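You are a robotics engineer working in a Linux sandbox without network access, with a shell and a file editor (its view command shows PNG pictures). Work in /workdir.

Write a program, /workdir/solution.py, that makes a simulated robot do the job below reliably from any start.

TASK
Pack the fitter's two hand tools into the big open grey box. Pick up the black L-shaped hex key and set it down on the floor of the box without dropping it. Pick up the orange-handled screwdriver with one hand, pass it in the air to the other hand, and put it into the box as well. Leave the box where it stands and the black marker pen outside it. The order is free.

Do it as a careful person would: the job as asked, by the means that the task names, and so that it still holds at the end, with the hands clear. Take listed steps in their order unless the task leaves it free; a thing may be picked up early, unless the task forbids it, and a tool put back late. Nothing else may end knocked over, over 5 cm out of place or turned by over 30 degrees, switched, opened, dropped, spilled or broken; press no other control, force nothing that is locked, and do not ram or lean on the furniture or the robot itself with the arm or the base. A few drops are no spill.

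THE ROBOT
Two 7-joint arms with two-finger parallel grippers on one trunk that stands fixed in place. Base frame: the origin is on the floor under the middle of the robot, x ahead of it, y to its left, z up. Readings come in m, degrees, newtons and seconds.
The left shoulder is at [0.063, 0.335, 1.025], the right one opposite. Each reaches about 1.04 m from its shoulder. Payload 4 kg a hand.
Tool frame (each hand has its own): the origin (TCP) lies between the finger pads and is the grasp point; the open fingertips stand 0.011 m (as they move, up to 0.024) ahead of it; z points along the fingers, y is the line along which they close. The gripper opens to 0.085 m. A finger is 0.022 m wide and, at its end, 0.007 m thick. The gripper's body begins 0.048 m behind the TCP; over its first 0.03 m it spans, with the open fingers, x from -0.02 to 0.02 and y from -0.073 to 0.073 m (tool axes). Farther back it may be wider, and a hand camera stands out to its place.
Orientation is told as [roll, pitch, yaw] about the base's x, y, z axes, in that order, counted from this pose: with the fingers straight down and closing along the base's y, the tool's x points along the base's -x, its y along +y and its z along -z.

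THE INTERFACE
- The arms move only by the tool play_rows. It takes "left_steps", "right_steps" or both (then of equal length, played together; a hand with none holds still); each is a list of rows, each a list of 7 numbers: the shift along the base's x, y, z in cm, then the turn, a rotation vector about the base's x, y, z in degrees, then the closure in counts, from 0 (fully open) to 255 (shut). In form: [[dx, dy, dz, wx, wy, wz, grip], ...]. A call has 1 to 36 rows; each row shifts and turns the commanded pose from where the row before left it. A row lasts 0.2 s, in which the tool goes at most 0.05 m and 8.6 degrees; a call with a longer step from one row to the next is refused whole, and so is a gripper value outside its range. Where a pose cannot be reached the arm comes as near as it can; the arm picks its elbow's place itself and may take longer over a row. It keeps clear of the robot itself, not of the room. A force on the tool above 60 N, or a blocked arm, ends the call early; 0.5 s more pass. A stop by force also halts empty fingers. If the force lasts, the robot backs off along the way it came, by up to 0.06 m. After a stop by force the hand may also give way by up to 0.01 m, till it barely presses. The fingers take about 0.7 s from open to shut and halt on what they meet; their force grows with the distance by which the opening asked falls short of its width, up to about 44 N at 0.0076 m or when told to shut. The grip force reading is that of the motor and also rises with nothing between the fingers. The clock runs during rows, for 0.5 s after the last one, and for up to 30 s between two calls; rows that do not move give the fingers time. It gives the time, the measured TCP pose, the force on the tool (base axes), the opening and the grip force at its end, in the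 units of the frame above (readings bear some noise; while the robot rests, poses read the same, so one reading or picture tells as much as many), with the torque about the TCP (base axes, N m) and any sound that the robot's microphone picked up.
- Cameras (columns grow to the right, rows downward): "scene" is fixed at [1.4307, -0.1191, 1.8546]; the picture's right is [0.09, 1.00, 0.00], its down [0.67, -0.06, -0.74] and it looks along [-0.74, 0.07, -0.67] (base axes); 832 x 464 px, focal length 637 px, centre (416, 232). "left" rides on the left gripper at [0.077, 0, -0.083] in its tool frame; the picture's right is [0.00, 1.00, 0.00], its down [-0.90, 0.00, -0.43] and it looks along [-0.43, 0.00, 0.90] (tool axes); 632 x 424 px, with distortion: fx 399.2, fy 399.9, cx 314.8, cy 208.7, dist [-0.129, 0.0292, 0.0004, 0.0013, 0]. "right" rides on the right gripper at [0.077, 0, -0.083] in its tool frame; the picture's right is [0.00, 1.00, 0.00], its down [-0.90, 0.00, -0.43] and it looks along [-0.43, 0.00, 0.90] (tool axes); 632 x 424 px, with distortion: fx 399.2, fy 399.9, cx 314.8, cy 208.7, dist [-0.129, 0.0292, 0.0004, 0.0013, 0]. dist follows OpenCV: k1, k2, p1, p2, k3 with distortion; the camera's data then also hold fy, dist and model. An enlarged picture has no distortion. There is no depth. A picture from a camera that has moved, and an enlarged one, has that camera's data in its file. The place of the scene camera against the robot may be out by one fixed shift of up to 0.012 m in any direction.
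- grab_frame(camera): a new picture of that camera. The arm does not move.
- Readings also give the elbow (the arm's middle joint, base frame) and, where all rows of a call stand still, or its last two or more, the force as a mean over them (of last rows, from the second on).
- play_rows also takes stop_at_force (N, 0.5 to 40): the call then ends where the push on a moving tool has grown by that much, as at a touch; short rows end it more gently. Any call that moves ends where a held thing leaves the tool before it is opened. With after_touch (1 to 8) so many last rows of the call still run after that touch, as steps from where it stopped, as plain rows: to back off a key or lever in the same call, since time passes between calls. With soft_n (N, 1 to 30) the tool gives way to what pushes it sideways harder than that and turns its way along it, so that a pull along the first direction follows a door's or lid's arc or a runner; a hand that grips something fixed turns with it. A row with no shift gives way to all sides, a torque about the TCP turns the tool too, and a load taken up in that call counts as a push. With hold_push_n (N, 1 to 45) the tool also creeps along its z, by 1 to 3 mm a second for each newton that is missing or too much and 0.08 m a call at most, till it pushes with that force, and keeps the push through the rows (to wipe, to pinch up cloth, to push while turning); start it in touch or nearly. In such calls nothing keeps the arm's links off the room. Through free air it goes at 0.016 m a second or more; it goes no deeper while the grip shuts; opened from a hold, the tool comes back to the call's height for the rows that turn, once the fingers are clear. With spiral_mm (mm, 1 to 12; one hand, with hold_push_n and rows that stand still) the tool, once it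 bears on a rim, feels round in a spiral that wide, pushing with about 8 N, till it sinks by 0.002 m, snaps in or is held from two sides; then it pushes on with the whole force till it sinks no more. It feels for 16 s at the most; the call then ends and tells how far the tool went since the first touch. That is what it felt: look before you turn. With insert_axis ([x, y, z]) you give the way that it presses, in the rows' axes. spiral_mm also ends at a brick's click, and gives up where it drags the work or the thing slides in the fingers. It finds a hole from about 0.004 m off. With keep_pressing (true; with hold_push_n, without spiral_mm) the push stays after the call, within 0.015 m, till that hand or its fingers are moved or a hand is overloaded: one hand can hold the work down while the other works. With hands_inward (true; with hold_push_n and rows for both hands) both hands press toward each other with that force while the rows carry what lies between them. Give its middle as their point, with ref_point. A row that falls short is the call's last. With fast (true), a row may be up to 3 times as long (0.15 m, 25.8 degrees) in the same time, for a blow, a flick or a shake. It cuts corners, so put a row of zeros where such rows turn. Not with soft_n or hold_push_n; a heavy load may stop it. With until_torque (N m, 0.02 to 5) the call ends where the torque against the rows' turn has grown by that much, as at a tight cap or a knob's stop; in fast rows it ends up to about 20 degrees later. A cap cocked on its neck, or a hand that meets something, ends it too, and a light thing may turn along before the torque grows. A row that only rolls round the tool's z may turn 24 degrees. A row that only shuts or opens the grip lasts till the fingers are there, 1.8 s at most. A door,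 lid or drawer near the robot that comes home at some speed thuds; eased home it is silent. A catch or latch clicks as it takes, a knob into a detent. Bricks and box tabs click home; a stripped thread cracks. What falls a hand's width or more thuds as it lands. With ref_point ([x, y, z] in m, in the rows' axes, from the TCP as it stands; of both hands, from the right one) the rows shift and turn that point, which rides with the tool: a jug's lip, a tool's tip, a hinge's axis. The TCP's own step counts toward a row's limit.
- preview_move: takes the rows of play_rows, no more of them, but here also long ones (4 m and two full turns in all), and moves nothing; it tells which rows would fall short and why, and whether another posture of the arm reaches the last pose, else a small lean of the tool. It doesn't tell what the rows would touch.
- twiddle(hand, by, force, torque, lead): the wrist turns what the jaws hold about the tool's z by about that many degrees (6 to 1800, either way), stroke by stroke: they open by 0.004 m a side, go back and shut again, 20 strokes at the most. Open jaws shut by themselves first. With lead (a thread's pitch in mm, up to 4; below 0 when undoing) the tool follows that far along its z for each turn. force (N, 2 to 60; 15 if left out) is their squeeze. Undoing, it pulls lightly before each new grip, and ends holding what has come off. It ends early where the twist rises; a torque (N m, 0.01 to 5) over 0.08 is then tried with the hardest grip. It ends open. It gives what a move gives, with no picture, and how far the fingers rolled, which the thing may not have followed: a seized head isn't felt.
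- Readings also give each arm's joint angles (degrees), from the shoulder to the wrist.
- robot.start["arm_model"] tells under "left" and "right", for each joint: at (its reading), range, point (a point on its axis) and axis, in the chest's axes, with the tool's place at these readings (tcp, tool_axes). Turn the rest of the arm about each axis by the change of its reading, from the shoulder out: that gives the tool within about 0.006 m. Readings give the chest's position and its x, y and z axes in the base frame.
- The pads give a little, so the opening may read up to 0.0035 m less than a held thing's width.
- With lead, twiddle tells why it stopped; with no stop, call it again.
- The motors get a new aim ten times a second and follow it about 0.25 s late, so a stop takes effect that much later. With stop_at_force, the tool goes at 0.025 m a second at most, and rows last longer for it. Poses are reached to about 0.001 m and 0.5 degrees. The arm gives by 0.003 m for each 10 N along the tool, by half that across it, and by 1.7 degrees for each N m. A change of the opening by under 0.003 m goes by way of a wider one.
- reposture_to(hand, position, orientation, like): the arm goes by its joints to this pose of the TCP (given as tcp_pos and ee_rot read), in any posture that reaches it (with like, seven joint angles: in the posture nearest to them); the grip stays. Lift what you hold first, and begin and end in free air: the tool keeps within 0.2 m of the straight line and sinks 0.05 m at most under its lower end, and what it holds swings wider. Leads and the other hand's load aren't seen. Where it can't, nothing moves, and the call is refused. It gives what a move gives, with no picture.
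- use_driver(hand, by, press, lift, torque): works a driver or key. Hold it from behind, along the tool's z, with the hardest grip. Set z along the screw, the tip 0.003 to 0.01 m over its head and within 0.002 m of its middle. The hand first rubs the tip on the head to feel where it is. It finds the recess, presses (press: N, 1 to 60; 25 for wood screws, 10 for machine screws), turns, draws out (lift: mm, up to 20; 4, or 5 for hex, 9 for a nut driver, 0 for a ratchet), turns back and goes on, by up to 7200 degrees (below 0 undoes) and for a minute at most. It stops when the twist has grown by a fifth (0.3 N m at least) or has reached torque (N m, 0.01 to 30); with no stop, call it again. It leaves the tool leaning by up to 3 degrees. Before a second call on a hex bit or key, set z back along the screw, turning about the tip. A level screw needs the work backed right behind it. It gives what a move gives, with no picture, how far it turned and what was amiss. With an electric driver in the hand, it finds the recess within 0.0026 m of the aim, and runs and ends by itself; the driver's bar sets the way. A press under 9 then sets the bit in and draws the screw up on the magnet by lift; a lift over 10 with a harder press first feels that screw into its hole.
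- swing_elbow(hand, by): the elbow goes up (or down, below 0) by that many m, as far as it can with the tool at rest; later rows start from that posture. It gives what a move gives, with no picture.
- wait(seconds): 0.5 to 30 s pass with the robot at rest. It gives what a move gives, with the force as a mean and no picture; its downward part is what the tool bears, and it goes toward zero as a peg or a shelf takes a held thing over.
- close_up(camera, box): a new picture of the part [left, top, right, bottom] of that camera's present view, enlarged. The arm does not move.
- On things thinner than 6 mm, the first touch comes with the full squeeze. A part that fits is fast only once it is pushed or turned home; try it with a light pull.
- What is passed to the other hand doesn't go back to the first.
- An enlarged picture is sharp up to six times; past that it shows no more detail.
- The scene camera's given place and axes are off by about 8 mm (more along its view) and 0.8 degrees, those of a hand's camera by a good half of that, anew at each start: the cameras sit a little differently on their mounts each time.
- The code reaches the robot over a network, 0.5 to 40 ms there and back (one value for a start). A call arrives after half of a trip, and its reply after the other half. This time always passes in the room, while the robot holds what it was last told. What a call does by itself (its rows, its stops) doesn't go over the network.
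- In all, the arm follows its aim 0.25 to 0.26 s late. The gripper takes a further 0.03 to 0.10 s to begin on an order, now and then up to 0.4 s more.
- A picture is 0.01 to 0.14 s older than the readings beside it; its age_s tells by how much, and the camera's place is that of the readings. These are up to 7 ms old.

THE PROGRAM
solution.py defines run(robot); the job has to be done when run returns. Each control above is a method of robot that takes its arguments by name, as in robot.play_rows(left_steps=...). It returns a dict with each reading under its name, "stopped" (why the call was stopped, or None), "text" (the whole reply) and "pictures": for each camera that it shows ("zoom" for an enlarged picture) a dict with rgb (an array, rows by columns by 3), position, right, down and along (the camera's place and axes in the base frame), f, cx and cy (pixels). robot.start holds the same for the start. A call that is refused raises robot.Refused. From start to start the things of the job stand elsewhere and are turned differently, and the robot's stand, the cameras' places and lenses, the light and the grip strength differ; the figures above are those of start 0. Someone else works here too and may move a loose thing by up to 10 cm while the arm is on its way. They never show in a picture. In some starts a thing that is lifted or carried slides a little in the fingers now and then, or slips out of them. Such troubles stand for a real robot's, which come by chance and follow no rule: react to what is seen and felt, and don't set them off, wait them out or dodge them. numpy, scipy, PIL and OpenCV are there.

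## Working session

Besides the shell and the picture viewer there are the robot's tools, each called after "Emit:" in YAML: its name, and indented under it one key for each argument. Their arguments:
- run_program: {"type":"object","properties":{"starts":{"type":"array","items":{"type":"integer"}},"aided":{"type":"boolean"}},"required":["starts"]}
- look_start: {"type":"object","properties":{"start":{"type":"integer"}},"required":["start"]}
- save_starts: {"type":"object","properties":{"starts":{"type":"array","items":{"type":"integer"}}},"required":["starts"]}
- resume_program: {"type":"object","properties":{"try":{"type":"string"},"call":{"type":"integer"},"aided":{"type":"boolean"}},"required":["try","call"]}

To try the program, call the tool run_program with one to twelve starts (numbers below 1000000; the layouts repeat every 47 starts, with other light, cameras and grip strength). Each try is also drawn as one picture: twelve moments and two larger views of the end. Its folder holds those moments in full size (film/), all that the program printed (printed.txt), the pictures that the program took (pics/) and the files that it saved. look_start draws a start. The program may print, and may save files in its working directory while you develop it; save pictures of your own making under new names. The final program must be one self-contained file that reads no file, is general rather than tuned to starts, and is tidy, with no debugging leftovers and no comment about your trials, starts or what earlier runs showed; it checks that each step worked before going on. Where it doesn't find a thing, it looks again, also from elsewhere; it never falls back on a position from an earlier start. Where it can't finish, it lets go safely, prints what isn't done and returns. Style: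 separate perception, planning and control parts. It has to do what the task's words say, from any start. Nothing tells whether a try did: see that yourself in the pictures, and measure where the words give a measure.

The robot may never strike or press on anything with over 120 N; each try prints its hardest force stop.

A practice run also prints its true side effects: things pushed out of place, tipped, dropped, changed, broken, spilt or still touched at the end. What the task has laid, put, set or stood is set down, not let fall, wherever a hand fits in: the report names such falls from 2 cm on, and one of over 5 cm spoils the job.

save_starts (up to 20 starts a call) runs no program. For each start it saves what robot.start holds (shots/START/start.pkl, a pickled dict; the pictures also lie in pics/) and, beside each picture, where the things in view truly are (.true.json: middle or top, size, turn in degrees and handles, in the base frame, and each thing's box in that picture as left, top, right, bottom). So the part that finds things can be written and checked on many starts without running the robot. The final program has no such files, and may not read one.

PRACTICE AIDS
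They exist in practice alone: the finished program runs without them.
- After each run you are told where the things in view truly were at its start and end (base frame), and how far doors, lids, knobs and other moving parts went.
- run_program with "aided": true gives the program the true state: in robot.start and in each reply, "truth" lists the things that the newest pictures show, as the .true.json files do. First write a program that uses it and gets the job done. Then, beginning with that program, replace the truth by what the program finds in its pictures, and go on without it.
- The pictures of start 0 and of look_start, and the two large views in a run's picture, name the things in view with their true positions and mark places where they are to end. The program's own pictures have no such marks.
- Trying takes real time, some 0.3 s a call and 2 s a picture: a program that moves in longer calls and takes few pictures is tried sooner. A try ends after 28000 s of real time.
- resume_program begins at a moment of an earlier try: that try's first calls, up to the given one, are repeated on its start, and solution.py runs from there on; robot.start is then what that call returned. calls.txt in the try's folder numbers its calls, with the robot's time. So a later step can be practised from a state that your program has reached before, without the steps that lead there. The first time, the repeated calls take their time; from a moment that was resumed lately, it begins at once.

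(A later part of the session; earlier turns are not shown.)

```bash
cd /workdir && cat src/00_head.py src/10_shapes.py src/12_tools.py src/20_view.py
```

```text
"""Packs the hex key and the screwdriver into the grey box with a two-armed robot.

Parts: shapes and small geometry helpers, perception, planning, control, and the job itself.
Lengths are in metres and angles in radians unless a name or comment says otherwise.
"""
from dataclasses import dataclass, field
from functools import lru_cache, partial
from itertools import product
from typing import Callable

import cv2
import numpy as np
from scipy import ndimage, optimize
from scipy.spatial import cKDTree
from scipy.spatial.transform import Rotation

# =====================================================================================
# Shapes and geometry
# =====================================================================================

HANDS = ("left", "right")
UP = np.array([0.0, 0.0, 1.0])
TOOL_DOWN = np.diag([-1.0, 1.0, -1.0])  # tool axes at roll = pitch = yaw = 0

BENCH_Z = 0.800                          # the bench top; each pick feels for it anew
CLUTTER_HEIGHT = 0.104                   # the tallest of the instruments near the tools
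OVERHANG = 0.028                         # how far their handles may stick out

BOX_HEIGHT = 0.180
BOX_FLOOR_Z = BENCH_Z + 0.004
BOX_RIM_Z = BENCH_Z + BOX_HEIGHT
BOX_RIM_OUT = np.array([0.200, 0.150])   # half sizes
BOX_RIM_IN = np.array([0.187, 0.138])
BOX_FLOOR = np.array([0.182, 0.132])
BOX_LIP = 0.008                          # how far the rim stands out over the lower part of the wall
BOX_CORNERS = np.array([(x, y, z) for x in np.linspace(-1, 1, 5) for y in np.linspace(-1, 1, 5)
                        for z in (0, 0.5, 1)]) * (*(BOX_RIM_OUT - 0.002), BOX_HEIGHT)

# The key's frame: the origin is where its two arms' middle lines meet, the long arm runs along
# x and the short one along y. A key that lies on its other side has its z pointing down.
KEY_LONG, KEY_SHORT, KEY_RADIUS = 0.0922, 0.0335, 0.0025

# The screwdriver's frame: the origin is where the shaft leaves the handle; x points to the tip.
DRIVER_PROFILE = np.array([  # (x, radius)
    (-0.1030, 0.0030), (-0.1015, 0.0085), (-0.0975, 0.0132), (-0.0925, 0.0156), (-0.0865, 0.0162),
    (-0.0680, 0.0163), (-0.0490, 0.0162), (-0.0380, 0.0149), (-0.0245, 0.0121), (-0.0160, 0.0121),
    (-0.0080, 0.0128), (-0.0030, 0.0112), (0.0000, 0.0070), (0.0005, 0.0030), (0.1010, 0.0030)])
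DRIVER_DARK = (-0.0865, -0.0245)         # the black grip between the two orange ends

FULL_GAP = 0.085
CAMERA_IN_TOOL = np.array([0.077, 0.0, -0.083])
CAMERA_AXES_IN_TOOL = np.array([[0, 1, 0], [-0.9026, 0, -0.4305], [-0.4305, 0, 0.9026]]).T


def other_hand(hand):
    return HANDS[1 - HANDS.index(hand)]


def unit(v):
    v = np.asarray(v, float)
    return v / np.linalg.norm(v, axis=-1, keepdims=True)


def turn(rotvec):
    return Rotation.from_rotvec(rotvec).as_matrix()


def heading(angle):
    return np.stack([np.cos(angle), np.sin(angle), np.zeros_like(angle)], axis=-1)


def rotate(R, v):
    return (R @ np.asarray(v)[..., None])[..., 0]


def combinations(*choices):
    """Every combination of the choices, as one array for each."""
    return [axis.ravel() for axis in np.meshgrid(*choices, indexing="ij")]


@dataclass(frozen=True, eq=False)
class Pose:
    """A frame, or a stack of them: the origin p and the axes, the columns of R."""
    p: np.ndarray
    R: np.ndarray

    @staticmethod
    def flat(x, y, z, yaw):
        return Pose(np.stack(np.broadcast_arrays(x, y, z), axis=-1), turn(np.multiply.outer(yaw, UP)))

    @staticmethod
    def turned(axis, angle):
        return Pose(np.zeros(np.shape(angle) + (3,)), turn(np.multiply.outer(angle, axis)))

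    @property
    def yaw(self):
        return np.arctan2(self.R[..., 1, 0], self.R[..., 0, 0])

    def __getitem__(self, index):
        return Pose(self.p[index], self.R[index])

    def __matmul__(self, other):
        return Pose(self.p + rotate(self.R, other.p), self.R @ other.R)

    def inverse(self):
        back = np.swapaxes(self.R, -1, -2)
        return Pose(-rotate(back, self.p), back)

    def out(self, points):
        return points @ np.swapaxes(self.R, -1, -2) + (self.p if self.p.ndim == 1 else self.p[:, None])

    def into(self, points):
        return (points - self.p) @ self.R

    def shifted(self, by):
        p = self.p + by
        return Pose(p, np.broadcast_to(self.R, p.shape + (3,)))

    def nudged(self, delta):
        """Moved by a shift and a rotation vector in its own axes."""
        return self @ Pose(np.asarray(delta[:3]), turn(delta[3:]))

    def way_to(self, other):
        """The shift and the rotation vector, in the outer axes, that lead to the other pose."""
        return other.p - self.p, Rotation.from_matrix(other.R @ self.inverse().R).as_rotvec()


def box_distance(box, points, half):
    """The level distance of points from a rectangle of this half size round the box; below 0 inside."""
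    beyond = np.abs(box.into(points)[..., :2]) - half
    return np.linalg.norm(np.maximum(beyond, 0), axis=-1) + np.minimum(beyond.max(axis=-1), 0)


def tip_reach(gap):
    """How far the fingertips stand ahead of the TCP; the fingers swing on parallel links."""
    return np.sqrt(0.058 ** 2 - (gap / 2 - 0.0045) ** 2) - 0.0333


def hand_blocks(gap):
    """The gripper as boxes (low corner, high corner) in the tool frame; the pads come first."""
    half, tip = gap / 2, tip_reach(gap)
    knuckle = np.array([np.interp(gap, [0, 0.042, 0.085], v)
                        for v in ([0.056, 0.0615, 0.0635], [-0.064, -0.076, -0.089])])
    finger = [((-0.011, half, tip - 0.038), (0.011, half + 0.007, tip)),
              ((-0.007, half, tip - 0.045), (0.007, half + 0.014, tip - 0.006))]
    for start, end, width in (((half + 0.027, tip - 0.051), knuckle, 0.013),
                              ((half + 0.009, tip - 0.045), (0.013, -0.078), 0.018),
                              (knuckle, (0.035, -0.085), 0.008)):
        for y, z in np.linspace(start, end, 6):
            finger.append(((-width, y - 0.006, z - 0.006), (width, y + 0.006, z + 0.006)))
    blocks = []
    for low, high in finger:
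        blocks += [(low, high), ((low[0], -high[1], low[2]), (high[0], -low[1], high[2]))]
    blocks += [((-0.018, -0.025, -0.065), (0.018, 0.025, -0.048)),    # palm
               ((-0.020, -0.043, -0.103), (0.020, 0.043, -0.065)),
               ((-0.054, -0.017, -0.123), (-0.032, 0.017, -0.084)),   # box on the gripper's back
               ((0.037, -0.008, -0.128), (0.065, 0.008, -0.105)),     # camera bracket
               ((0.064, -0.022, -0.119), (0.098, 0.022, -0.084)),     # camera
               ((0.030, -0.046, -0.169), (0.077, 0.046, -0.137))]     # housing on the wrist
    return np.array(blocks)


def block_corners(block):
    return np.array(list(product(*np.transpose(block))))




def spheres_along(start, end, radius, step=0.005):
    """Rows (x, y, z, radius) that fill a rod."""
    points = np.linspace(start, end, 2 + int(np.linalg.norm(np.subtract(end, start)) / step))
    return np.c_[points, np.full(len(points), radius)]


def placed(pose, spheres):
    points = pose.out(spheres[:, :3])
    return np.concatenate([points, np.broadcast_to(spheres[:, 3:], points[..., :1].shape)], axis=-1)


@lru_cache
def hand_spheres(gap):
    """The hand in its tool frame: points on the edges of its blocks, and spheres for the wrist."""
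    points = []
    for low, high in hand_blocks(gap):
        lattice = np.transpose(combinations(*(np.linspace(a, b, 2 + int((b - a) / 0.015)) for a, b in zip(low, high))))
        points.append(lattice[np.sum((lattice == low) | (lattice == high), axis=1) >= 2])
    points = np.concatenate(points)
    points = points[np.sort(np.unique(np.round(points / 0.004), axis=0, return_index=True)[1])]
    return np.r_[np.pad(points, ((0, 0), (0, 1))),
                 spheres_along((0, 0, -0.115), (0, 0, -0.25), 0.038, 0.012),
                 spheres_along((0, 0, -0.28), (0, 0, -0.31), 0.05, 0.02)]


KEY_SPHERES = np.r_[spheres_along((0, 0, 0), (KEY_LONG - KEY_RADIUS, 0, 0), KEY_RADIUS),
                    spheres_along((0, 0, 0), (0, KEY_SHORT - KEY_RADIUS, 0), KEY_RADIUS)]
DRIVER_SPHERES = np.array([(x, 0, 0, min(np.interp(x, *DRIVER_PROFILE.T), 0.103 + x, max(0.002 - x, 0.003)))
                           for x in np.arange(-0.092, 0.1, 0.005)])

@dataclass(frozen=True)
class Spot:
    """A place where the fingers can take a tool: a point on a rod, in the tool's own frame."""
    point: tuple
    rod: tuple      # the rod's direction
    width: float
    opening: float  # the fingers' gap on the way there
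    bite: float     # how far the fingertips must reach past the point to carry the tool
    cost: float


@dataclass(frozen=True, eq=False)
class Shape:
    name: str
    spheres: np.ndarray
    middle: np.ndarray  # about its centre of mass
    height: float       # of its middle when it lies
    slope: float        # by which its x points down when it lies
    spots: tuple
    rolls: tuple        # degrees by which a hand that takes it may lean about the rod

    def lying(self, x, y, yaw, side=1, ground=BENCH_Z):
        """Its pose at rest on the ground; with a side of -1 it is turned over."""
        R = turn(yaw * UP) @ turn((0, self.slope, 0)) * (1, side, side)
        return Pose(np.array([x, y, ground + self.height - R[2] @ self.middle]), R)

    def apart(self, one, other):
        """How far any part of the tool moves from one pose to the other."""
        return np.linalg.norm(one.out(self.spheres[:, :3]) - other.out(self.spheres[:, :3]), axis=1).max()


KEY_SPOTS = (*(Spot((x, 0, 0), (1, 0, 0), 0.005, 0.020, 0.0008, cost)
               for x, cost in ((0.036, 0), (0.024, 0.3), (0.052, 0.3), (0.068, 0.8), (0.083, 1.4), (0.012, 1.6))),
             *(Spot((0, y, 0), (0, 1, 0), 0.005, 0.020, 0.0008, cost)
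               for y, cost in ((0.021, 1.0), (0.027, 1.5), (0.013, 1.5))))
DRIVER_SPOTS = (Spot((-0.016, 0, 0), (1, 0, 0), 0.025, 0.044, 0.005, 0),     # neck
                Spot((-0.069, 0, 0), (1, 0, 0), 0.032, 0.052, 0.005, 0.2),   # grip
                Spot((0.017, 0, 0), (1, 0, 0), 0.006, 0.018, 0.008, 1.2),    # shaft
                Spot((0.045, 0, 0), (1, 0, 0), 0.006, 0.018, 0.008, 2.4))
KEY = Shape("hex key", KEY_SPHERES, np.array([0.034, 0.004, 0]), KEY_RADIUS, 0.0, KEY_SPOTS, (0,))
DRIVER = Shape("screwdriver", DRIVER_SPHERES, np.array([-0.036, 0, 0]), 0.0143, 0.061, DRIVER_SPOTS,
               (0, -8, 8, -14, 14, -20, 20, -28, 28, -36, 36))
# =====================================================================================
# Perception
# =====================================================================================

class View:
    """One picture with its camera; `mount` corrects the camera's given place and axes."""

    def __init__(self, picture, camera, mount=np.zeros(6), tool=None, gap=FULL_GAP):
        self.picture, self.camera, self.tool, self.gap = picture, camera, tool, gap
        self.rgb = np.asarray(picture["rgb"], np.float32)
        self.grey = self.rgb.mean(axis=2)
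        axes = Rotation.from_matrix(np.transpose([picture[k] for k in ("right", "down", "along")]))
        self.given = Pose(np.asarray(picture["position"], float), axes.as_matrix())
        self.focal = np.array([picture["f"], picture.get("fy") or picture["f"]])
        self.centre = np.array([picture["cx"], picture["cy"]])
        self.dist = np.zeros(5) if picture.get("dist") is None else np.asarray(picture["dist"], float)
        self.set_mount(mount)

    def set_mount(self, mount):
        self.pose = self.given.nudged(mount)
        self.open = np.ones(self.grey.shape, np.uint8)
        if self.tool is not None:
            self.hide(self.tool, hand_blocks(self.gap)[:-4])

    def hide(self, tool, blocks):
        """Marks what these blocks of a hand cover as not to be used."""
        for block in blocks:
            self.open[self.covered(tool.out(block_corners(block)))] = 0

    def covered(self, points, border=9):
        """The pixels in the hull of these points, or within a few of it."""
        mask = np.zeros(self.grey.shape, np.uint8)
        ahead = points[self.pose.into(points)[:, 2] > 0.005]
        if len(ahead):
            hull = cv2.convexHull(np.round(self.project(ahead)).astype(np.int32))
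            cv2.fillConvexPoly(mask, hull, 1)
            cv2.polylines(mask, [hull], True, 1, border)
        return mask > 0

    def project(self, points, pose=None):
        local = (pose or self.pose).into(points)
        x, y = np.moveaxis(local[..., :2] / np.maximum(local[..., 2:], 1e-4), -1, 0)
        k1, k2, p1, p2, k3 = self.dist
        x, y = np.clip(x, -4, 4), np.clip(y, -4, 4)
        r2 = np.minimum(x * x + y * y, 1.6)
        radial = 1 + r2 * (k1 + r2 * (k2 + r2 * k3))
        bent = np.stack([x * radial + 2 * p1 * x * y + p2 * (r2 + 2 * x * x),
                         y * radial + 2 * p2 * x * y + p1 * (r2 + 2 * y * y)], -1)
        return np.where(local[..., 2:] > 1e-4, bent * self.focal + self.centre, -1e4)

    def rays(self, pixels):
        flat = ((np.asarray(pixels, float) - self.centre) / self.focal).reshape(-1, 1, 2)
        straight = cv2.undistortPoints(flat, np.eye(3), self.dist)[:, 0]
        return unit(np.c_[straight, np.ones(len(straight))]) @ self.pose.R.T

    def on_plane(self, pixels, point, normal=UP):
        rays = self.rays(pixels)
        return self.pose.p + rays * ((point - self.pose.p) @ normal / (rays @ normal))[:, None]

    @staticmethod
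    def read(image, pixels, outside=None):
        """The image at these pixels; beyond its border the nearest value, or `outside`."""
        shape = pixels.shape[:-1]
        grid = pixels.astype(np.float32).reshape(-1, shape[-1], 2)
        border = cv2.BORDER_REPLICATE if outside is None else cv2.BORDER_CONSTANT
        values = cv2.remap(image, grid, None, cv2.INTER_LINEAR, borderMode=border, borderValue=outside or 0)
        return values.reshape(shape + image.shape[2:])

    def sees(self, pixels):
        return self.read(self.open * np.uint8(255), pixels, 0) == 255


class Grid:
    """A level raster over the bench; rows run along x and columns along y."""

    def __init__(self, low, high, step):
        self.low, self.step = np.asarray(low, float)[:2], step
        self.shape = tuple(np.ceil((np.asarray(high)[:2] - self.low) / step).astype(int) + 1)

    def points(self, z):
        xy = np.moveaxis(np.indices(self.shape), 0, -1) * self.step + self.low
        return np.dstack([xy, np.full(self.shape, z)])

    def place(self, cell):
        return self.low + np.asarray(cell) * self.step

    def cell(self, xy):
        return (np.asarray(xy)[..., :2] - self.low) / self.step


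def disc(size):
    return cv2.getStructuringElement(cv2.MORPH_ELLIPSE, (size, size))


def find_edges(view, image, pixels, normals, signs, reach):
    """Searches along each normal for the strongest step in brightness.

    A sign of 1 asks for a step up, -1 for a step down and 0 for either.
    Returns the pixels of the steps and their strengths, which are zero where none is seen.
    """
    steps = np.arange(-reach, reach + 0.01, 0.25)
    lines = pixels[:, None] + steps[:, None] * normals[:, None]
    slope = ndimage.gaussian_filter1d(view.read(image, lines), 3.0, axis=1, order=1, mode="nearest") * 4
    slope = np.where(signs[:, None] == 0, np.abs(slope), slope * signs[:, None])
    best = np.argmax(slope * (1 - 0.5 * (steps / reach) ** 2), axis=1)
    rows = np.arange(len(pixels))
    for _ in range(4):
        around = np.clip(best[:, None] + [-1, 0, 1], 0, len(steps) - 1)
        best = around[rows, np.argmax(slope[rows[:, None], around], axis=1)]
    found = lines[rows, best]
    inside = np.all((found > 2) & (found < np.array(image.shape[::-1]) - 3), axis=1)
    return found, slope[rows, best] * (inside & (best > 0) & (best < len(steps) - 1))


def outline_normals(view, points, tangents, outward, pose=None):
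    """The pixels of points on an outline and the unit normals there, pointing outward."""
    pixels = view.project(points, pose)
    along = unit(view.project(points + 1e-4 * tangents, pose) - pixels + 1e-9)
    normals = np.c_[along[:, 1], -along[:, 0]]
    side = np.sum(normals * (view.project(points + 1e-4 * outward, pose) - pixels), axis=1)
    return pixels, normals * np.where(side < 0, -1, 1)[:, None]


def pad_outline(gap):
    """The edges of the two pads that the hand's camera sees against the background."""
    corner = np.array([0, gap / 2, tip_reach(gap)])
    edges = [((0.007, -0.00049, 0), (-0.006, -0.00042, 0), (0, -1, 0), 12),
             ((-0.011, 0.00009, -0.005), (-0.011, 0.00009, -0.028), (0, -1, 0), 16),
             ((0.010, 0.0015, -0.0008), (0.010, 0.0055, -0.0008), (0, 0, 1), 10),
             ((0.011, 0.0066, -0.004), (0.011, 0.0066, -0.007), (0, 1, 0), 4)]
    rows = [np.array([corner + point, unit(np.subtract(b, a)), outward]) * (1, side, 1)
            for a, b, outward, count in edges for point in np.linspace(a, b, count) for side in (-1, 1)]
    return np.swapaxes(rows, 0, 1)


def calibrate_mount(views):
    """Finds how a hand's camera really sits, from where its open fingers appear in its pictures.

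    The brightest value of each pixel over the views leaves the dark fingers on a light ground.
    Returns the correction of the camera's pose, or None if the fingers' edges aren't clear.
    """
    view = views[0]
    image = np.max([v.grey for v in views], axis=0)
    points, tangents, outward = pad_outline(view.gap)
    points, tangents, outward = view.tool.out(points), tangents @ view.tool.R.T, outward @ view.tool.R.T
    spread = np.array([0.003, 0.003, 0.006, 0.005, 0.005, 0.005])

    pixels, normals = outline_normals(view, points, tangents, outward, view.given)
    trials = np.arange(-0.012, 0.0121, 0.0008)
    shifts = np.array(list(product(trials, trials, np.arange(-0.02, 0.0201, 0.002))))
    moved = view.project(points - (shifts @ view.given.R.T)[:, None], view.given)
    outer, inner = (view.read(image, moved + 3 * side * normals) for side in (1, -1))
    mount = np.r_[shifts[np.argmax(np.mean((outer - inner) / (outer + inner + 10), axis=1))], 0, 0, 0]
    for reach in (7, 4, 3):
        pixels, normals = outline_normals(view, points, tangents, outward, view.given.nudged(mount))
        found, strength = find_edges(view, image, pixels, normals, np.ones(len(pixels)), reach)
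        clear = strength > 4

        def misfit(scaled):
            off = view.project(points, view.given.nudged(scaled * spread)) - found
            return np.r_[np.sum(off * normals, axis=1) * clear, scaled]

        fit = optimize.least_squares(misfit, mount / spread, loss="soft_l1")
        mount = fit.x * spread
    agree = clear & (np.abs(fit.fun[:-6]) < 1.0)
    return mount if agree.mean() > 0.6 else None
```

```bash
cd /workdir && cat src/22_find.py src/24_map.py
```

```text
WORK_LOW, WORK_HIGH = (0.25, -0.8), (1.3, 0.65)  # the part of the bench that the arms can reach
SAME_PLACE = 0.012                               # two sightings that differ by less are of one thing


@dataclass
class Sighting:
    pose: Pose
    score: float


def best_of(sightings, least=0.0):
    return max((s for s in sightings if s and s.score > least), key=lambda s: s.score, default=None)


def likeliest(shape, sightings, expected=None, doubted=()):
    """The place that is borne out best, given the sightings in each view, with its support as the score.

    What only looks like the tool stands higher than it, and so seems to move from view to view.
    """
    def support(pose):
        def same(other):
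            return other is not None and shape.apart(other, pose) < SAME_PLACE

        scores = np.array([max((s.score for s in seen if same(s.pose)), default=0) for seen in sightings])
        return (np.sum(np.maximum(scores - 0.45, 0) ** 1.5) + 0.15 * same(expected)) * 0.4 ** sum(map(same, doubted))

    return best_of(Sighting(s.pose, support(s.pose) + 0.01 * s.score) for seen in sightings for s in seen)


def search_grid(near, step, radius):
    if near is None:
        return Grid(WORK_LOW, WORK_HIGH, step)
    return Grid(near[:2] - radius, near[:2] + radius, step)


def ground_under(box, point):
    return BOX_FLOOR_Z if box_distance(box, point, BOX_RIM_OUT) < -0.01 else BENCH_Z


def onto_ground(view, box, pose, shape):
    """A tool's pose, moved along the line of sight to the height at which it would lie there."""
    middle = pose.out(shape.middle)
    sight = middle - view.pose.p
    return pose.shifted(sight / sight[2] * (ground_under(box, middle) + shape.height - middle[2]))


def laid_flat(box, pose, shape):
    """How a tool would lie if it came straight down from this pose."""
    side = -1 if pose.R[2, 2] < 0 else 1
    return shape.lying(*pose.p[:2], pose.yaw, side, ground_under(box, pose.out(shape.middle)))


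def seen_through_opening(view, box, points):
    sight = points - view.pose.p
    return box_distance(box, view.pose.p + sight / sight[..., 2:] * min(BOX_RIM_Z - view.pose.p[2], 0), BOX_RIM_IN) < 0


def best_placements(grid, anchors, stations, count):
    """Tries a flat pattern at each anchor cell and at all turns; returns the best distinct ones.

    `stations` lists (map, points): the pattern scores the maps' values at its points.
    """
    cells = np.argwhere(anchors)
    if not len(cells):
        return []
    cells = cells[::1 + len(cells) // 12000]
    yaws = np.radians(np.arange(0, 360, 3))
    scores = np.zeros((len(yaws), len(cells)), np.float32)
    border = 60
    for values, points in stations:
        padded = np.pad(values.astype(np.float32), border)
        flat, stride = padded.ravel(), np.array([padded.shape[1], 1])
        base = (cells + border) @ stride
        for row, yaw in zip(scores, yaws):
            for offset in np.round(points @ turn(yaw * UP)[:2, :2].T / grid.step).astype(int) @ stride:
                row += flat[base + offset]
    top, turns, found = scores.max(axis=0), scores.argmax(axis=0), []
    while len(found) < count and top.max() > 0:
        best = np.argmax(top)
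        found.append((*grid.place(cells[best]), yaws[turns[best]]))
        top[np.linalg.norm(cells - cells[best], axis=1) * grid.step < 0.015] = 0
    return found


# ---------------------------------------------------------------- the hex key

def key_stations():
    """Points on the key's middle line, each followed by four points of the ground around it."""
    aside = (0, 0.0065, -0.0065, 0.012, -0.012)
    rows = [[(x, d) for d in aside] for x in np.linspace(0.018, KEY_LONG - 0.005, 10)]
    rows += [[(d, y) for d in aside] for y in np.linspace(0.016, KEY_SHORT - 0.004, 4)]
    rows += [[(0.0022 + d, 0.0022 + d) for d in (0, 0.007, -0.005, 0.011, -0.009)],
             [(KEY_LONG + d, 0) for d in (-0.002, 0.003, 0.004, 0.006, 0.010)],
             [(0, KEY_SHORT + d) for d in (-0.002, 0.003, 0.004, 0.006, 0.010)]]
    return np.pad(np.array(rows), ((0, 0), (0, 0), (0, 1)))


KEY_STATIONS = key_stations()
KEY_CROSS = np.array([[0, 1, 0]] * 10 + [[1, 0, 0]] * 4 + [[0.7, 0.7, 0], [0, 1, 0], [1, 0, 0]]) * 0.0015


def fit_key(view, pose, if_hidden=0.0):
    """Slides and turns the key on the ground till its middle line is darkest, and scores it.

    A station counts if it is dark and the ground beside it is as light as elsewhere round the key.
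    """
    def posed(v):
        return pose.nudged([v[0], v[1], 0, 0, 0, v[2] / 0.05])

    line = KEY_STATIONS[:, 0]
    points = np.stack([line, line + KEY_CROSS, line - KEY_CROSS, KEY_STATIONS[:, 1], KEY_STATIONS[:, 2]], 1)

    def misfit(v):
        pixels = view.project(posed(v).out(points))
        grey = view.read(view.grey, pixels) + 8
        contrast = 1 - grey[:, :3].mean(axis=1) / grey[:, 3:].min(axis=1)
        return -np.sum(np.maximum(contrast, 0) * view.sees(pixels).all(axis=1))

    options = dict(initial_simplex=np.r_[np.zeros((1, 3)), 0.002 * np.eye(3)], xatol=1e-4, fatol=1e-2)
    pose = posed(optimize.minimize(misfit, np.zeros(3), method="Nelder-Mead", options=options).x)
    pixels = view.project(pose.out(KEY_STATIONS))
    grey = view.read(view.grey, pixels) + 8
    seen = view.sees(pixels)
    shade = grey / np.percentile(grey[:, 1:][seen[:, 1:] | ~seen[:, 1:].any()], 65)
    black = np.clip(((0.9 if pose.p[2] > BOX_FLOOR_Z else 0.68) - shade[:, 0]) / 0.12, 0, 1)
    thin = np.clip((0.9 - shade[:, 0] / shade[:, 1:3].min(axis=1)) / 0.18, 0, 1)
    plain = np.where(seen, np.clip((0.45 - np.abs(np.log(shade))) / 0.15, 0, 1), 0.7)
    sides = np.minimum(plain[:, 1:3], plain[:, 3:])
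    marks = black * thin * (0.35 + 0.45 * sides.max(axis=1) + 0.2 * sides.min(axis=1))
    marks[-2:] *= np.clip((grey[-2:, 1:4].min(axis=1) / grey[-2:, 0] - 1.1) / 0.2, 0, 1)
    marks[~seen[:, :3].all(axis=1)] = if_hidden
    return Sighting(pose, 0.5 * marks[:10].mean() + 0.35 * marks[10:14].mean() + 0.15 * marks[14:].mean())


def find_key(view, box, expected=None):
    """The sightings of a thin dark L on the bare bench or the box's floor, near the expected pose if any."""
    grid = search_grid(expected and expected.p, 0.002, 0.22)
    points = grid.points(BENCH_Z + KEY_RADIUS)
    pixels = view.project(points)
    grey, seen = view.read(view.grey, pixels) + 8, view.sees(pixels)
    ground = cv2.dilate(view.read(bare_bench(view, box).astype(np.uint8), pixels, 0), disc(13)) > 0
    ground |= (box_distance(box, points, BOX_FLOOR) < 0) & seen_through_opening(view, box, points)
    thin = np.minimum(1 - grey / cv2.morphologyEx(grey, cv2.MORPH_CLOSE, disc(7)), 0.4) * (seen & ground)
    busy = np.minimum(1 - grey / cv2.dilate(grey, np.ones((15, 15))), 0.4)
    fits = [fit_key(view, expected)] if expected else []
    for side in (1, -1):
        stations = KEY_STATIONS[..., :2] * (1, side)
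        pattern = [(thin, stations[:, 0]), (-0.2 * busy, stations[:, 3:].reshape(-1, 2))]
        for x, y, yaw in best_placements(grid, thin > 0.08, pattern, 4):
            fits.append(fit_key(view, onto_ground(view, box, KEY.lying(x, y, yaw, side), KEY)))
    return [fit for fit in fits if fit.score > 0.55]


# ---------------------------------------------------------------- the screwdriver


def orange_map(view):
    """From 0 to 1, how nearly each pixel has the handle's orange."""
    rgb = cv2.GaussianBlur(view.rgb, (0, 0), 0.6)
    plain = rgb[(np.ptp(rgb, axis=2) < 0.25 * view.grey) & (view.grey > 70) & (rgb.max(axis=2) < 250)]
    if len(plain) > 1000:
        cast = np.median(plain / plain.mean(axis=1, keepdims=True), axis=0)
        rgb = rgb / cast
    red, green, blue = np.moveaxis(rgb, 2, 0)
    warm = (red - blue) / (red + 12)
    hue = (green - blue) / np.maximum(red - blue, 1)
    return (np.clip((warm - 0.2) / 0.2, 0, 1) * np.clip((hue - 0.08) / 0.1, 0, 1)
            * np.clip((0.64 - hue) / 0.1, 0, 1)).astype(np.float32)


def driver_rings(pose):
    angles = np.linspace(0, 2 * np.pi, 20, endpoint=False)
    x, radius = DRIVER_PROFILE.T[..., None]
    return pose.out(np.stack([x + 0 * angles, radius * np.cos(angles), radius * np.sin(angles)], -1))


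def draw_orange(view, pose, corner, shape):
    """The orange of the handle as the camera would see it, in a window of the picture."""
    fine = 3
    rings = driver_rings(pose)[:-1]
    pixels = np.round(((view.project(rings) - corner + 0.5) * fine - 0.5) * 16).astype(np.int32)
    middles = (DRIVER_PROFILE[:-2, 0] + DRIVER_PROFILE[1:-1, 0]) / 2
    canvas = np.zeros((shape[0] * fine, shape[1] * fine), np.uint8)
    for part in np.argsort(-np.abs(middles - pose.into(view.pose.p)[0])):
        shade = 0 if DRIVER_DARK[0] < middles[part] < DRIVER_DARK[1] else 255
        cv2.fillConvexPoly(canvas, cv2.convexHull(pixels[part:part + 2].reshape(-1, 2)), shade, cv2.LINE_8, 4)
    return cv2.resize(canvas, shape[::-1], interpolation=cv2.INTER_AREA) / np.float32(255)


def fit_driver(views, pose, moves, spread=0.03):
    """Moves the screwdriver till its orange parts match the views.

    Each row of `moves` is a unit of one way in which it may move: a shift and a rotation vector,
    about the handle's middle and in the base's axes. The score is the overlap that is reached.
    """
    middle = pose.out([-0.05, 0, 0])

    def posed(v):
        shift, rotvec = np.split(v @ moves, 2)
        return Pose(middle + shift + turn(rotvec) @ (pose.p - middle), turn(rotvec) @ pose.R)

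    windows = []
    for view in views:
        outline = view.project(driver_rings(pose)[:-1]).reshape(-1, 2)
        scale = view.focal[0] / np.linalg.norm(middle - view.pose.p)
        low = np.maximum(outline.min(axis=0) - 0.025 * scale, 0).astype(int)
        high = np.minimum(outline.max(axis=0) + 0.025 * scale, view.grey.shape[::-1]).astype(int)
        if np.all(high - low > 8):
            part = np.s_[low[1]:high[1], low[0]:high[0]]
            windows.append((view, low, orange_map(view)[part] * view.open[part], view.open[part], scale))
    if not windows:
        return Sighting(pose, 0.0)

    def drawn(v):
        return [draw_orange(view, posed(v), low, seen.shape) * open_ for view, low, seen, open_, _ in windows]

    def misfit(v, blur):
        parts = [v / spread]
        for image, (_, _, seen, _, scale) in zip(drawn(v), windows):
            coarse = cv2.resize(image - seen, None, fx=700 / max(scale, 700), fy=700 / max(scale, 700),
                                interpolation=cv2.INTER_AREA)
            parts.append(cv2.GaussianBlur(coarse, (0, 0), blur * min(scale, 700)).ravel())
        return np.concatenate(parts)

    v = np.zeros(len(moves))
    for blur in (0.006, 0.006, 0.006, 0.003, 0.003, 0.0012, 0.0012, 0.0012):
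        slopes = [(misfit(v + step, blur) - misfit(v - step, blur)) / blur for step in np.eye(len(v)) * blur / 2]
        v -= np.clip(np.linalg.lstsq(np.transpose(slopes), misfit(v, blur), rcond=None)[0], -2 * blur, 2 * blur)
    both = either = 0
    for image, (_, _, seen, _, scale) in zip(drawn(v), windows):
        close = cv2.dilate(image, np.ones((int(0.012 * scale) | 1,) * 2)) > 0.5
        both += np.minimum(image, seen).sum() / scale ** 2
        either += np.maximum(image, seen * close).sum() / scale ** 2
    return Sighting(posed(v), both / max(either, 5e-4))


def plane_moves(normal, first):
    """Two shifts in a plane and the turn about its normal."""
    none = np.zeros(3)
    return np.array([np.r_[first, none], np.r_[np.cross(normal, first), none], np.r_[none, normal / 0.04]])


def fit_lying_driver(view, pose):
    return fit_driver([view], pose, plane_moves(UP, heading(pose.yaw)))


def find_held_driver(views, hand, expected):
    """The screwdriver between a hand's pads, where it may have slid and tilted."""
    moves, best = plane_moves(hand.R[:, 1], hand.R[:, 0]), None
    for tilt, slide in sorted(product((0, -0.3, 0.3, -0.6, 0.6), (0, -0.025, 0.025)), key=np.linalg.norm):
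        start = hand.nudged([0, 0, 0, 0, tilt, 0]) @ hand.inverse() @ expected.nudged([slide, 0, 0, 0, 0, 0])
        best = best_of([best, fit_driver(views, start, moves)])
        if best and best.score > 0.75:
            break
    return best_of([best], 0.55)


def shows_parts(view, pose, orange, dark):
    """From 0 to 1, how well the least clear of shaft, neck, grip and cap shows; a hidden one half counts."""
    eye = unit(pose.into(view.pose.p) * (0, 1, 1))
    around = rotate(turn(np.outer((-0.9, -0.5, 0.5, 0.9), (1, 0, 0))), eye)
    across = np.outer(np.linspace(-0.008, 0.008, 17), np.cross((1, 0, 0), eye))
    pixels = view.project(pose.out(np.outer(np.linspace(0.02, 0.06, 5), (1, 0, 0))[:, None] + across))
    stripe = np.clip(np.ptp(np.log(view.read(view.grey, pixels) + 15), axis=1) / 0.15 - 1, 0, 1)
    marks = [np.where(view.sees(pixels).all(axis=1), stripe, 0.38).mean()]
    for places, colour in (((-0.018, -0.009), orange), ((-0.04, -0.056, -0.072), dark), ((-0.09, -0.093), orange)):
        points = np.concatenate([(x, 0, 0) + np.interp(x, *DRIVER_PROFILE.T) * around for x in places])
        pixels = view.project(pose.out(points))
        marks.append(np.where(view.sees(pixels), view.read(colour, pixels), 0.38).mean())
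    return min(1, 2 * min(marks))


def find_driver(view, box, expected=None):
    """The sightings of a handle with two orange ends and a black grip, near the expected pose if any."""
    grid = search_grid(expected and expected.p, 0.003, 0.25)
    pixels = view.project(grid.points(BENCH_Z + DRIVER.height))
    orange = orange_map(view) * view.open
    dark = np.clip(2.5 - 2.5 * view.grey / np.percentile(view.grey[view.open > 0], 80), 0, 1) * (1 - orange) * view.open
    flat_orange, flat_dark = (view.read(colour.astype(np.float32), pixels, 0) for colour in (orange, dark))
    neck = list(product((-0.008, 0, 0.008), (-0.007, 0.007)))
    cap = [(x, side * y) for x, y in ((-0.079, 0.012), (-0.083, 0.010), (-0.085, 0.004)) for side in (1, -1)]
    grip = list(product((-0.02, -0.042, -0.066), (-0.007, 0.007)))
    pattern = [(flat_orange, np.array(neck + cap)), (flat_dark - flat_orange, np.array(grip))]
    starts = [onto_ground(view, box, DRIVER.lying(x, y, yaw).shifted(0.012 * heading(yaw)), DRIVER)
              for x, y, yaw in best_placements(grid, flat_orange > 0.5, pattern, 4)]
    fits = [fit_lying_driver(view, start) for start in starts + [expected] * bool(expected)]
    for fit in fits:
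        fit.score *= shows_parts(view, fit.pose, orange, dark.astype(np.float32))
    return [fit for fit in fits if fit.score > 0.55]


def still_there(view, shape, pose):
    """Whether a tool shows, as far as the fingers let it, where it was."""
    fit = fit_key(view, pose, 0.5) if shape is KEY else fit_lying_driver(view, pose)
    return fit.score > (0.38 if shape is KEY else 0.55) and shape.apart(fit.pose, pose) < SAME_PLACE


# ---------------------------------------------------------------- the box


def rim_outline():
    """Points, tangents, outward directions and brightness steps of the rim's straight edges."""
    rows = []
    for (half, sign), axis, side in product(((BOX_RIM_OUT - 0.001, 0), (BOX_RIM_IN, 1)), (0, 1), (1, -1)):
        outward, tangent = side * np.eye(3)[axis], np.eye(3)[1 - axis]
        length = BOX_RIM_OUT[1 - axis] - 0.03
        for s in np.arange(-length, length + 0.001, 0.01):
            rows.append(np.r_[outward * half[axis] + s * tangent + BOX_HEIGHT * UP, tangent, outward, sign])
    rows = np.array(rows)
    return rows[:, :3], rows[:, 3:6], rows[:, 6:9], rows[:, 9]


def rim_places(view, near, count=4):
    """The likeliest poses of the box: where straight edges at the rim's height form its outline."""
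    grid = search_grid(near, 0.005, 0.4)
    fine = Grid(grid.low, grid.place(np.array(grid.shape) - 0.5), grid.step / 2)
    pixels = view.project(fine.points(BOX_RIM_Z))
    grey = cv2.GaussianBlur(np.log(view.read(view.grey, pixels) + 15), (0, 0), 0.8)
    slope = np.array(np.gradient(grey)) * cv2.erode(view.sees(pixels).astype(np.uint8), np.ones((5, 5)))
    points, _, outward, signs = rim_outline()
    border, found = 54, []
    total = np.zeros((90,) + grid.shape, np.float32)
    for scores, yaw in zip(total, np.radians(np.arange(0, 180, 2))):
        R = turn(yaw * UP)
        cells = np.round(points @ R.T / grid.step).astype(int)[:, :2] + border
        for axis in (0, 1):
            across, along = np.tensordot(R[:2, [axis, 1 - axis]].T, slope, 1)
            edge = np.clip((np.abs(across) - 2.5 * np.abs(along)) / 0.015, 0, 1).astype(np.float32)
            up, down = (np.pad(cv2.dilate(edge * (side * across > 0), np.ones((2, 2)))[::2, ::2], border)
                        for side in (1, -1))
            either = 0.5 * (up + down)
            for (i, j), side, sign in list(zip(cells, outward[:, axis], signs))[::2]:
                if side:
                    scores += (either if sign == 0 else up if side > 0 else down)[i:i + grid.shape[0], j:j + grid.shape[1]]
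    for _ in range(count):
        k, i, j = np.unravel_index(np.argmax(total), total.shape)
        found.append(Pose.flat(*grid.place((i, j)), BENCH_Z, np.radians(2 * k)))
        total[np.arange(k - 4, k + 5) % 90, max(i - 3, 0):i + 4, max(j - 3, 0):j + 4] = 0
    return found


def fit_box(view, pose):
    """Fits the box to the rim's edges. The score tells how much of the rim, seen or not, agrees."""
    points, tangents, outward, signs = rim_outline()
    v = np.array([*pose.p[:2], pose.yaw])
    scale = view.focal[0] / np.linalg.norm(pose.p + BOX_HEIGHT * UP - view.pose.p)
    for reach in (0.010, 0.006, 0.004):
        pose = Pose.flat(v[0], v[1], BENCH_Z, v[2])
        pixels, normals = outline_normals(view, pose.out(points), tangents @ pose.R.T, outward @ pose.R.T)
        found, strength = find_edges(view, np.log(view.grey + 15), pixels, normals, signs, max(2, round(reach * scale)))
        seen = view.sees(pixels)
        clear = seen & (strength > 0.008)

        def misfit(v):
            at = view.project(Pose.flat(v[0], v[1], BENCH_Z, v[2]).out(points))
            return np.sum((at - found) * normals, axis=1) * clear / scale

        fit = optimize.least_squares(misfit, v, loss="cauchy", f_scale=0.0015, x_scale=(1, 1, 5))
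        v = fit.x
    agree = clear & (np.abs(fit.fun) < 0.0025)
    fixed = min(agree[outward[:, axis] != 0].sum() for axis in (0, 1)) >= 20
    return Sighting(Pose.flat(v[0], v[1], BENCH_Z, v[2]), fixed * agree.sum() / max(seen.sum(), 0.6 * len(seen)))


def find_box(view, near=None):
    return best_of((fit_box(view, pose) for pose in rim_places(view, near)), 0.4)


def box_has_moved(view, was):
    """Whether the box shows clearly elsewhere than the same camera showed it before."""
    def in_place(fit):
        return np.linalg.norm(fit.pose.p - was.p) + 0.2 * abs(np.sin(fit.pose.yaw - was.yaw)) < 0.02

    unmoved = fit_box(view, was)
    if unmoved.score > 0.6 and in_place(unmoved):
        return False
    found = best_of([find_box(view, was.p)], max(0.55, unmoved.score * in_place(unmoved) + 0.15))
    return found is not None and not in_place(found)
# ---------------------------------------------------------------- the bench and what stands on it

def bare_bench(view, box, tools=()):
    """The pixels that show the bench: the largest light, even patch and its soft shadows.

    The given tools, each as its spheres, count as part of the bench.
    """
    logs = cv2.GaussianBlur(np.log(view.rgb + 15), (0, 0), 1.2)
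    level = logs.mean(axis=2)
    slope = np.hypot(*np.gradient(level))
    usable = (view.open > 0) & ~view.covered(box.out(BOX_CORNERS))
    even = cv2.morphologyEx((usable & (slope < 0.012)).astype(np.uint8), cv2.MORPH_OPEN, disc(9))
    count, labels = cv2.connectedComponents(even, connectivity=4)
    if count < 2:
        return np.zeros_like(usable)
    patch = labels == 1 + np.argmax(np.bincount(labels.ravel(), view.grey.ravel() ** 2)[1:])
    off = logs - np.median(logs[patch], axis=0)
    tint = np.linalg.norm(off - off.mean(axis=2, keepdims=True), axis=2)
    shadow = usable & (slope < 0.04) & (tint < 0.09) & (off.mean(axis=2) > -0.75)
    lying = np.zeros(level.shape, np.uint8)
    for spheres in tools:
        sizes = (spheres[:, 3] + 0.005) * view.focal[0] / np.linalg.norm(spheres[:, :3] - view.pose.p, axis=1)
        for pixel, size in zip(view.project(spheres[:, :3]), sizes):
            cv2.circle(lying, np.round(pixel).astype(int), int(size), 1, -1)
    level[lying > 0] = np.median(level[patch])
    patch = (patch & shadow) | (lying > 0)
    for _ in range(18):
        patch |= shadow & (level < cv2.dilate(np.where(patch, level, 0), disc(3)) + 0.003)
    patch = cv2.morphologyEx(patch.astype(np.uint8), cv2.MORPH_CLOSE, disc(5))
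    return cv2.dilate(patch, disc(5)) > 0 if patch.mean() > 0.1 else np.zeros_like(usable)


class BenchMap:
    """The space just above the bench. A point is free once the bench was seen through it."""

    def __init__(self):
        self.grid = Grid((0.33, -0.72), (1.0, 0.45), 0.004)
        self.heights = BENCH_Z + np.arange(0, CLUTTER_HEIGHT + 0.001, self.grid.step)
        self.free = np.zeros(self.heights.shape + self.grid.shape, bool)
        self.room = np.zeros(self.free.shape)
        self.front = self.grid.low[0]

    def add(self, views, box, tools):
        """Takes in views of the bench with the tools that lie there, each as its spheres."""
        for view in views:
            bench = bare_bench(view, box, tools).astype(np.float32)
            for layer, z in zip(self.free, self.heights):
                layer |= view.read(bench, view.project(self.grid.points(z)), 0) > 0.5
        ground = self.grid.points(BENCH_Z)
        self.front = ground[np.argmax(self.free[0].sum(axis=1) * self.grid.step > 0.15), 0, 0]
        empty = (box_distance(box, ground, BOX_RIM_OUT) < 0.02) | (ground[..., 0] < self.front + 0.012)
        standing = cv2.morphologyEx((~self.free[0] & ~empty).astype(np.uint8), cv2.MORPH_OPEN, disc(5))
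        overhung = ndimage.distance_transform_edt(standing == 0) * self.grid.step < OVERHANG
        self.room = (ndimage.distance_transform_edt(self.free | empty | ~overhung) - 0.5) * self.grid.step

    def distance(self, points):
        """How far the nearest thing on the bench may be, leaving out the box and the tools."""
        layer = (points[..., 2] - BENCH_Z) / self.grid.step
        level = ndimage.map_coordinates(self.room, [layer, *np.moveaxis(self.grid.cell(points), -1, 0)],
                                        order=1, mode="nearest")
        above = points[..., 2] - self.heights[-1]
        return np.where(above > 0, np.hypot(np.maximum(level, 0), above), level)
```

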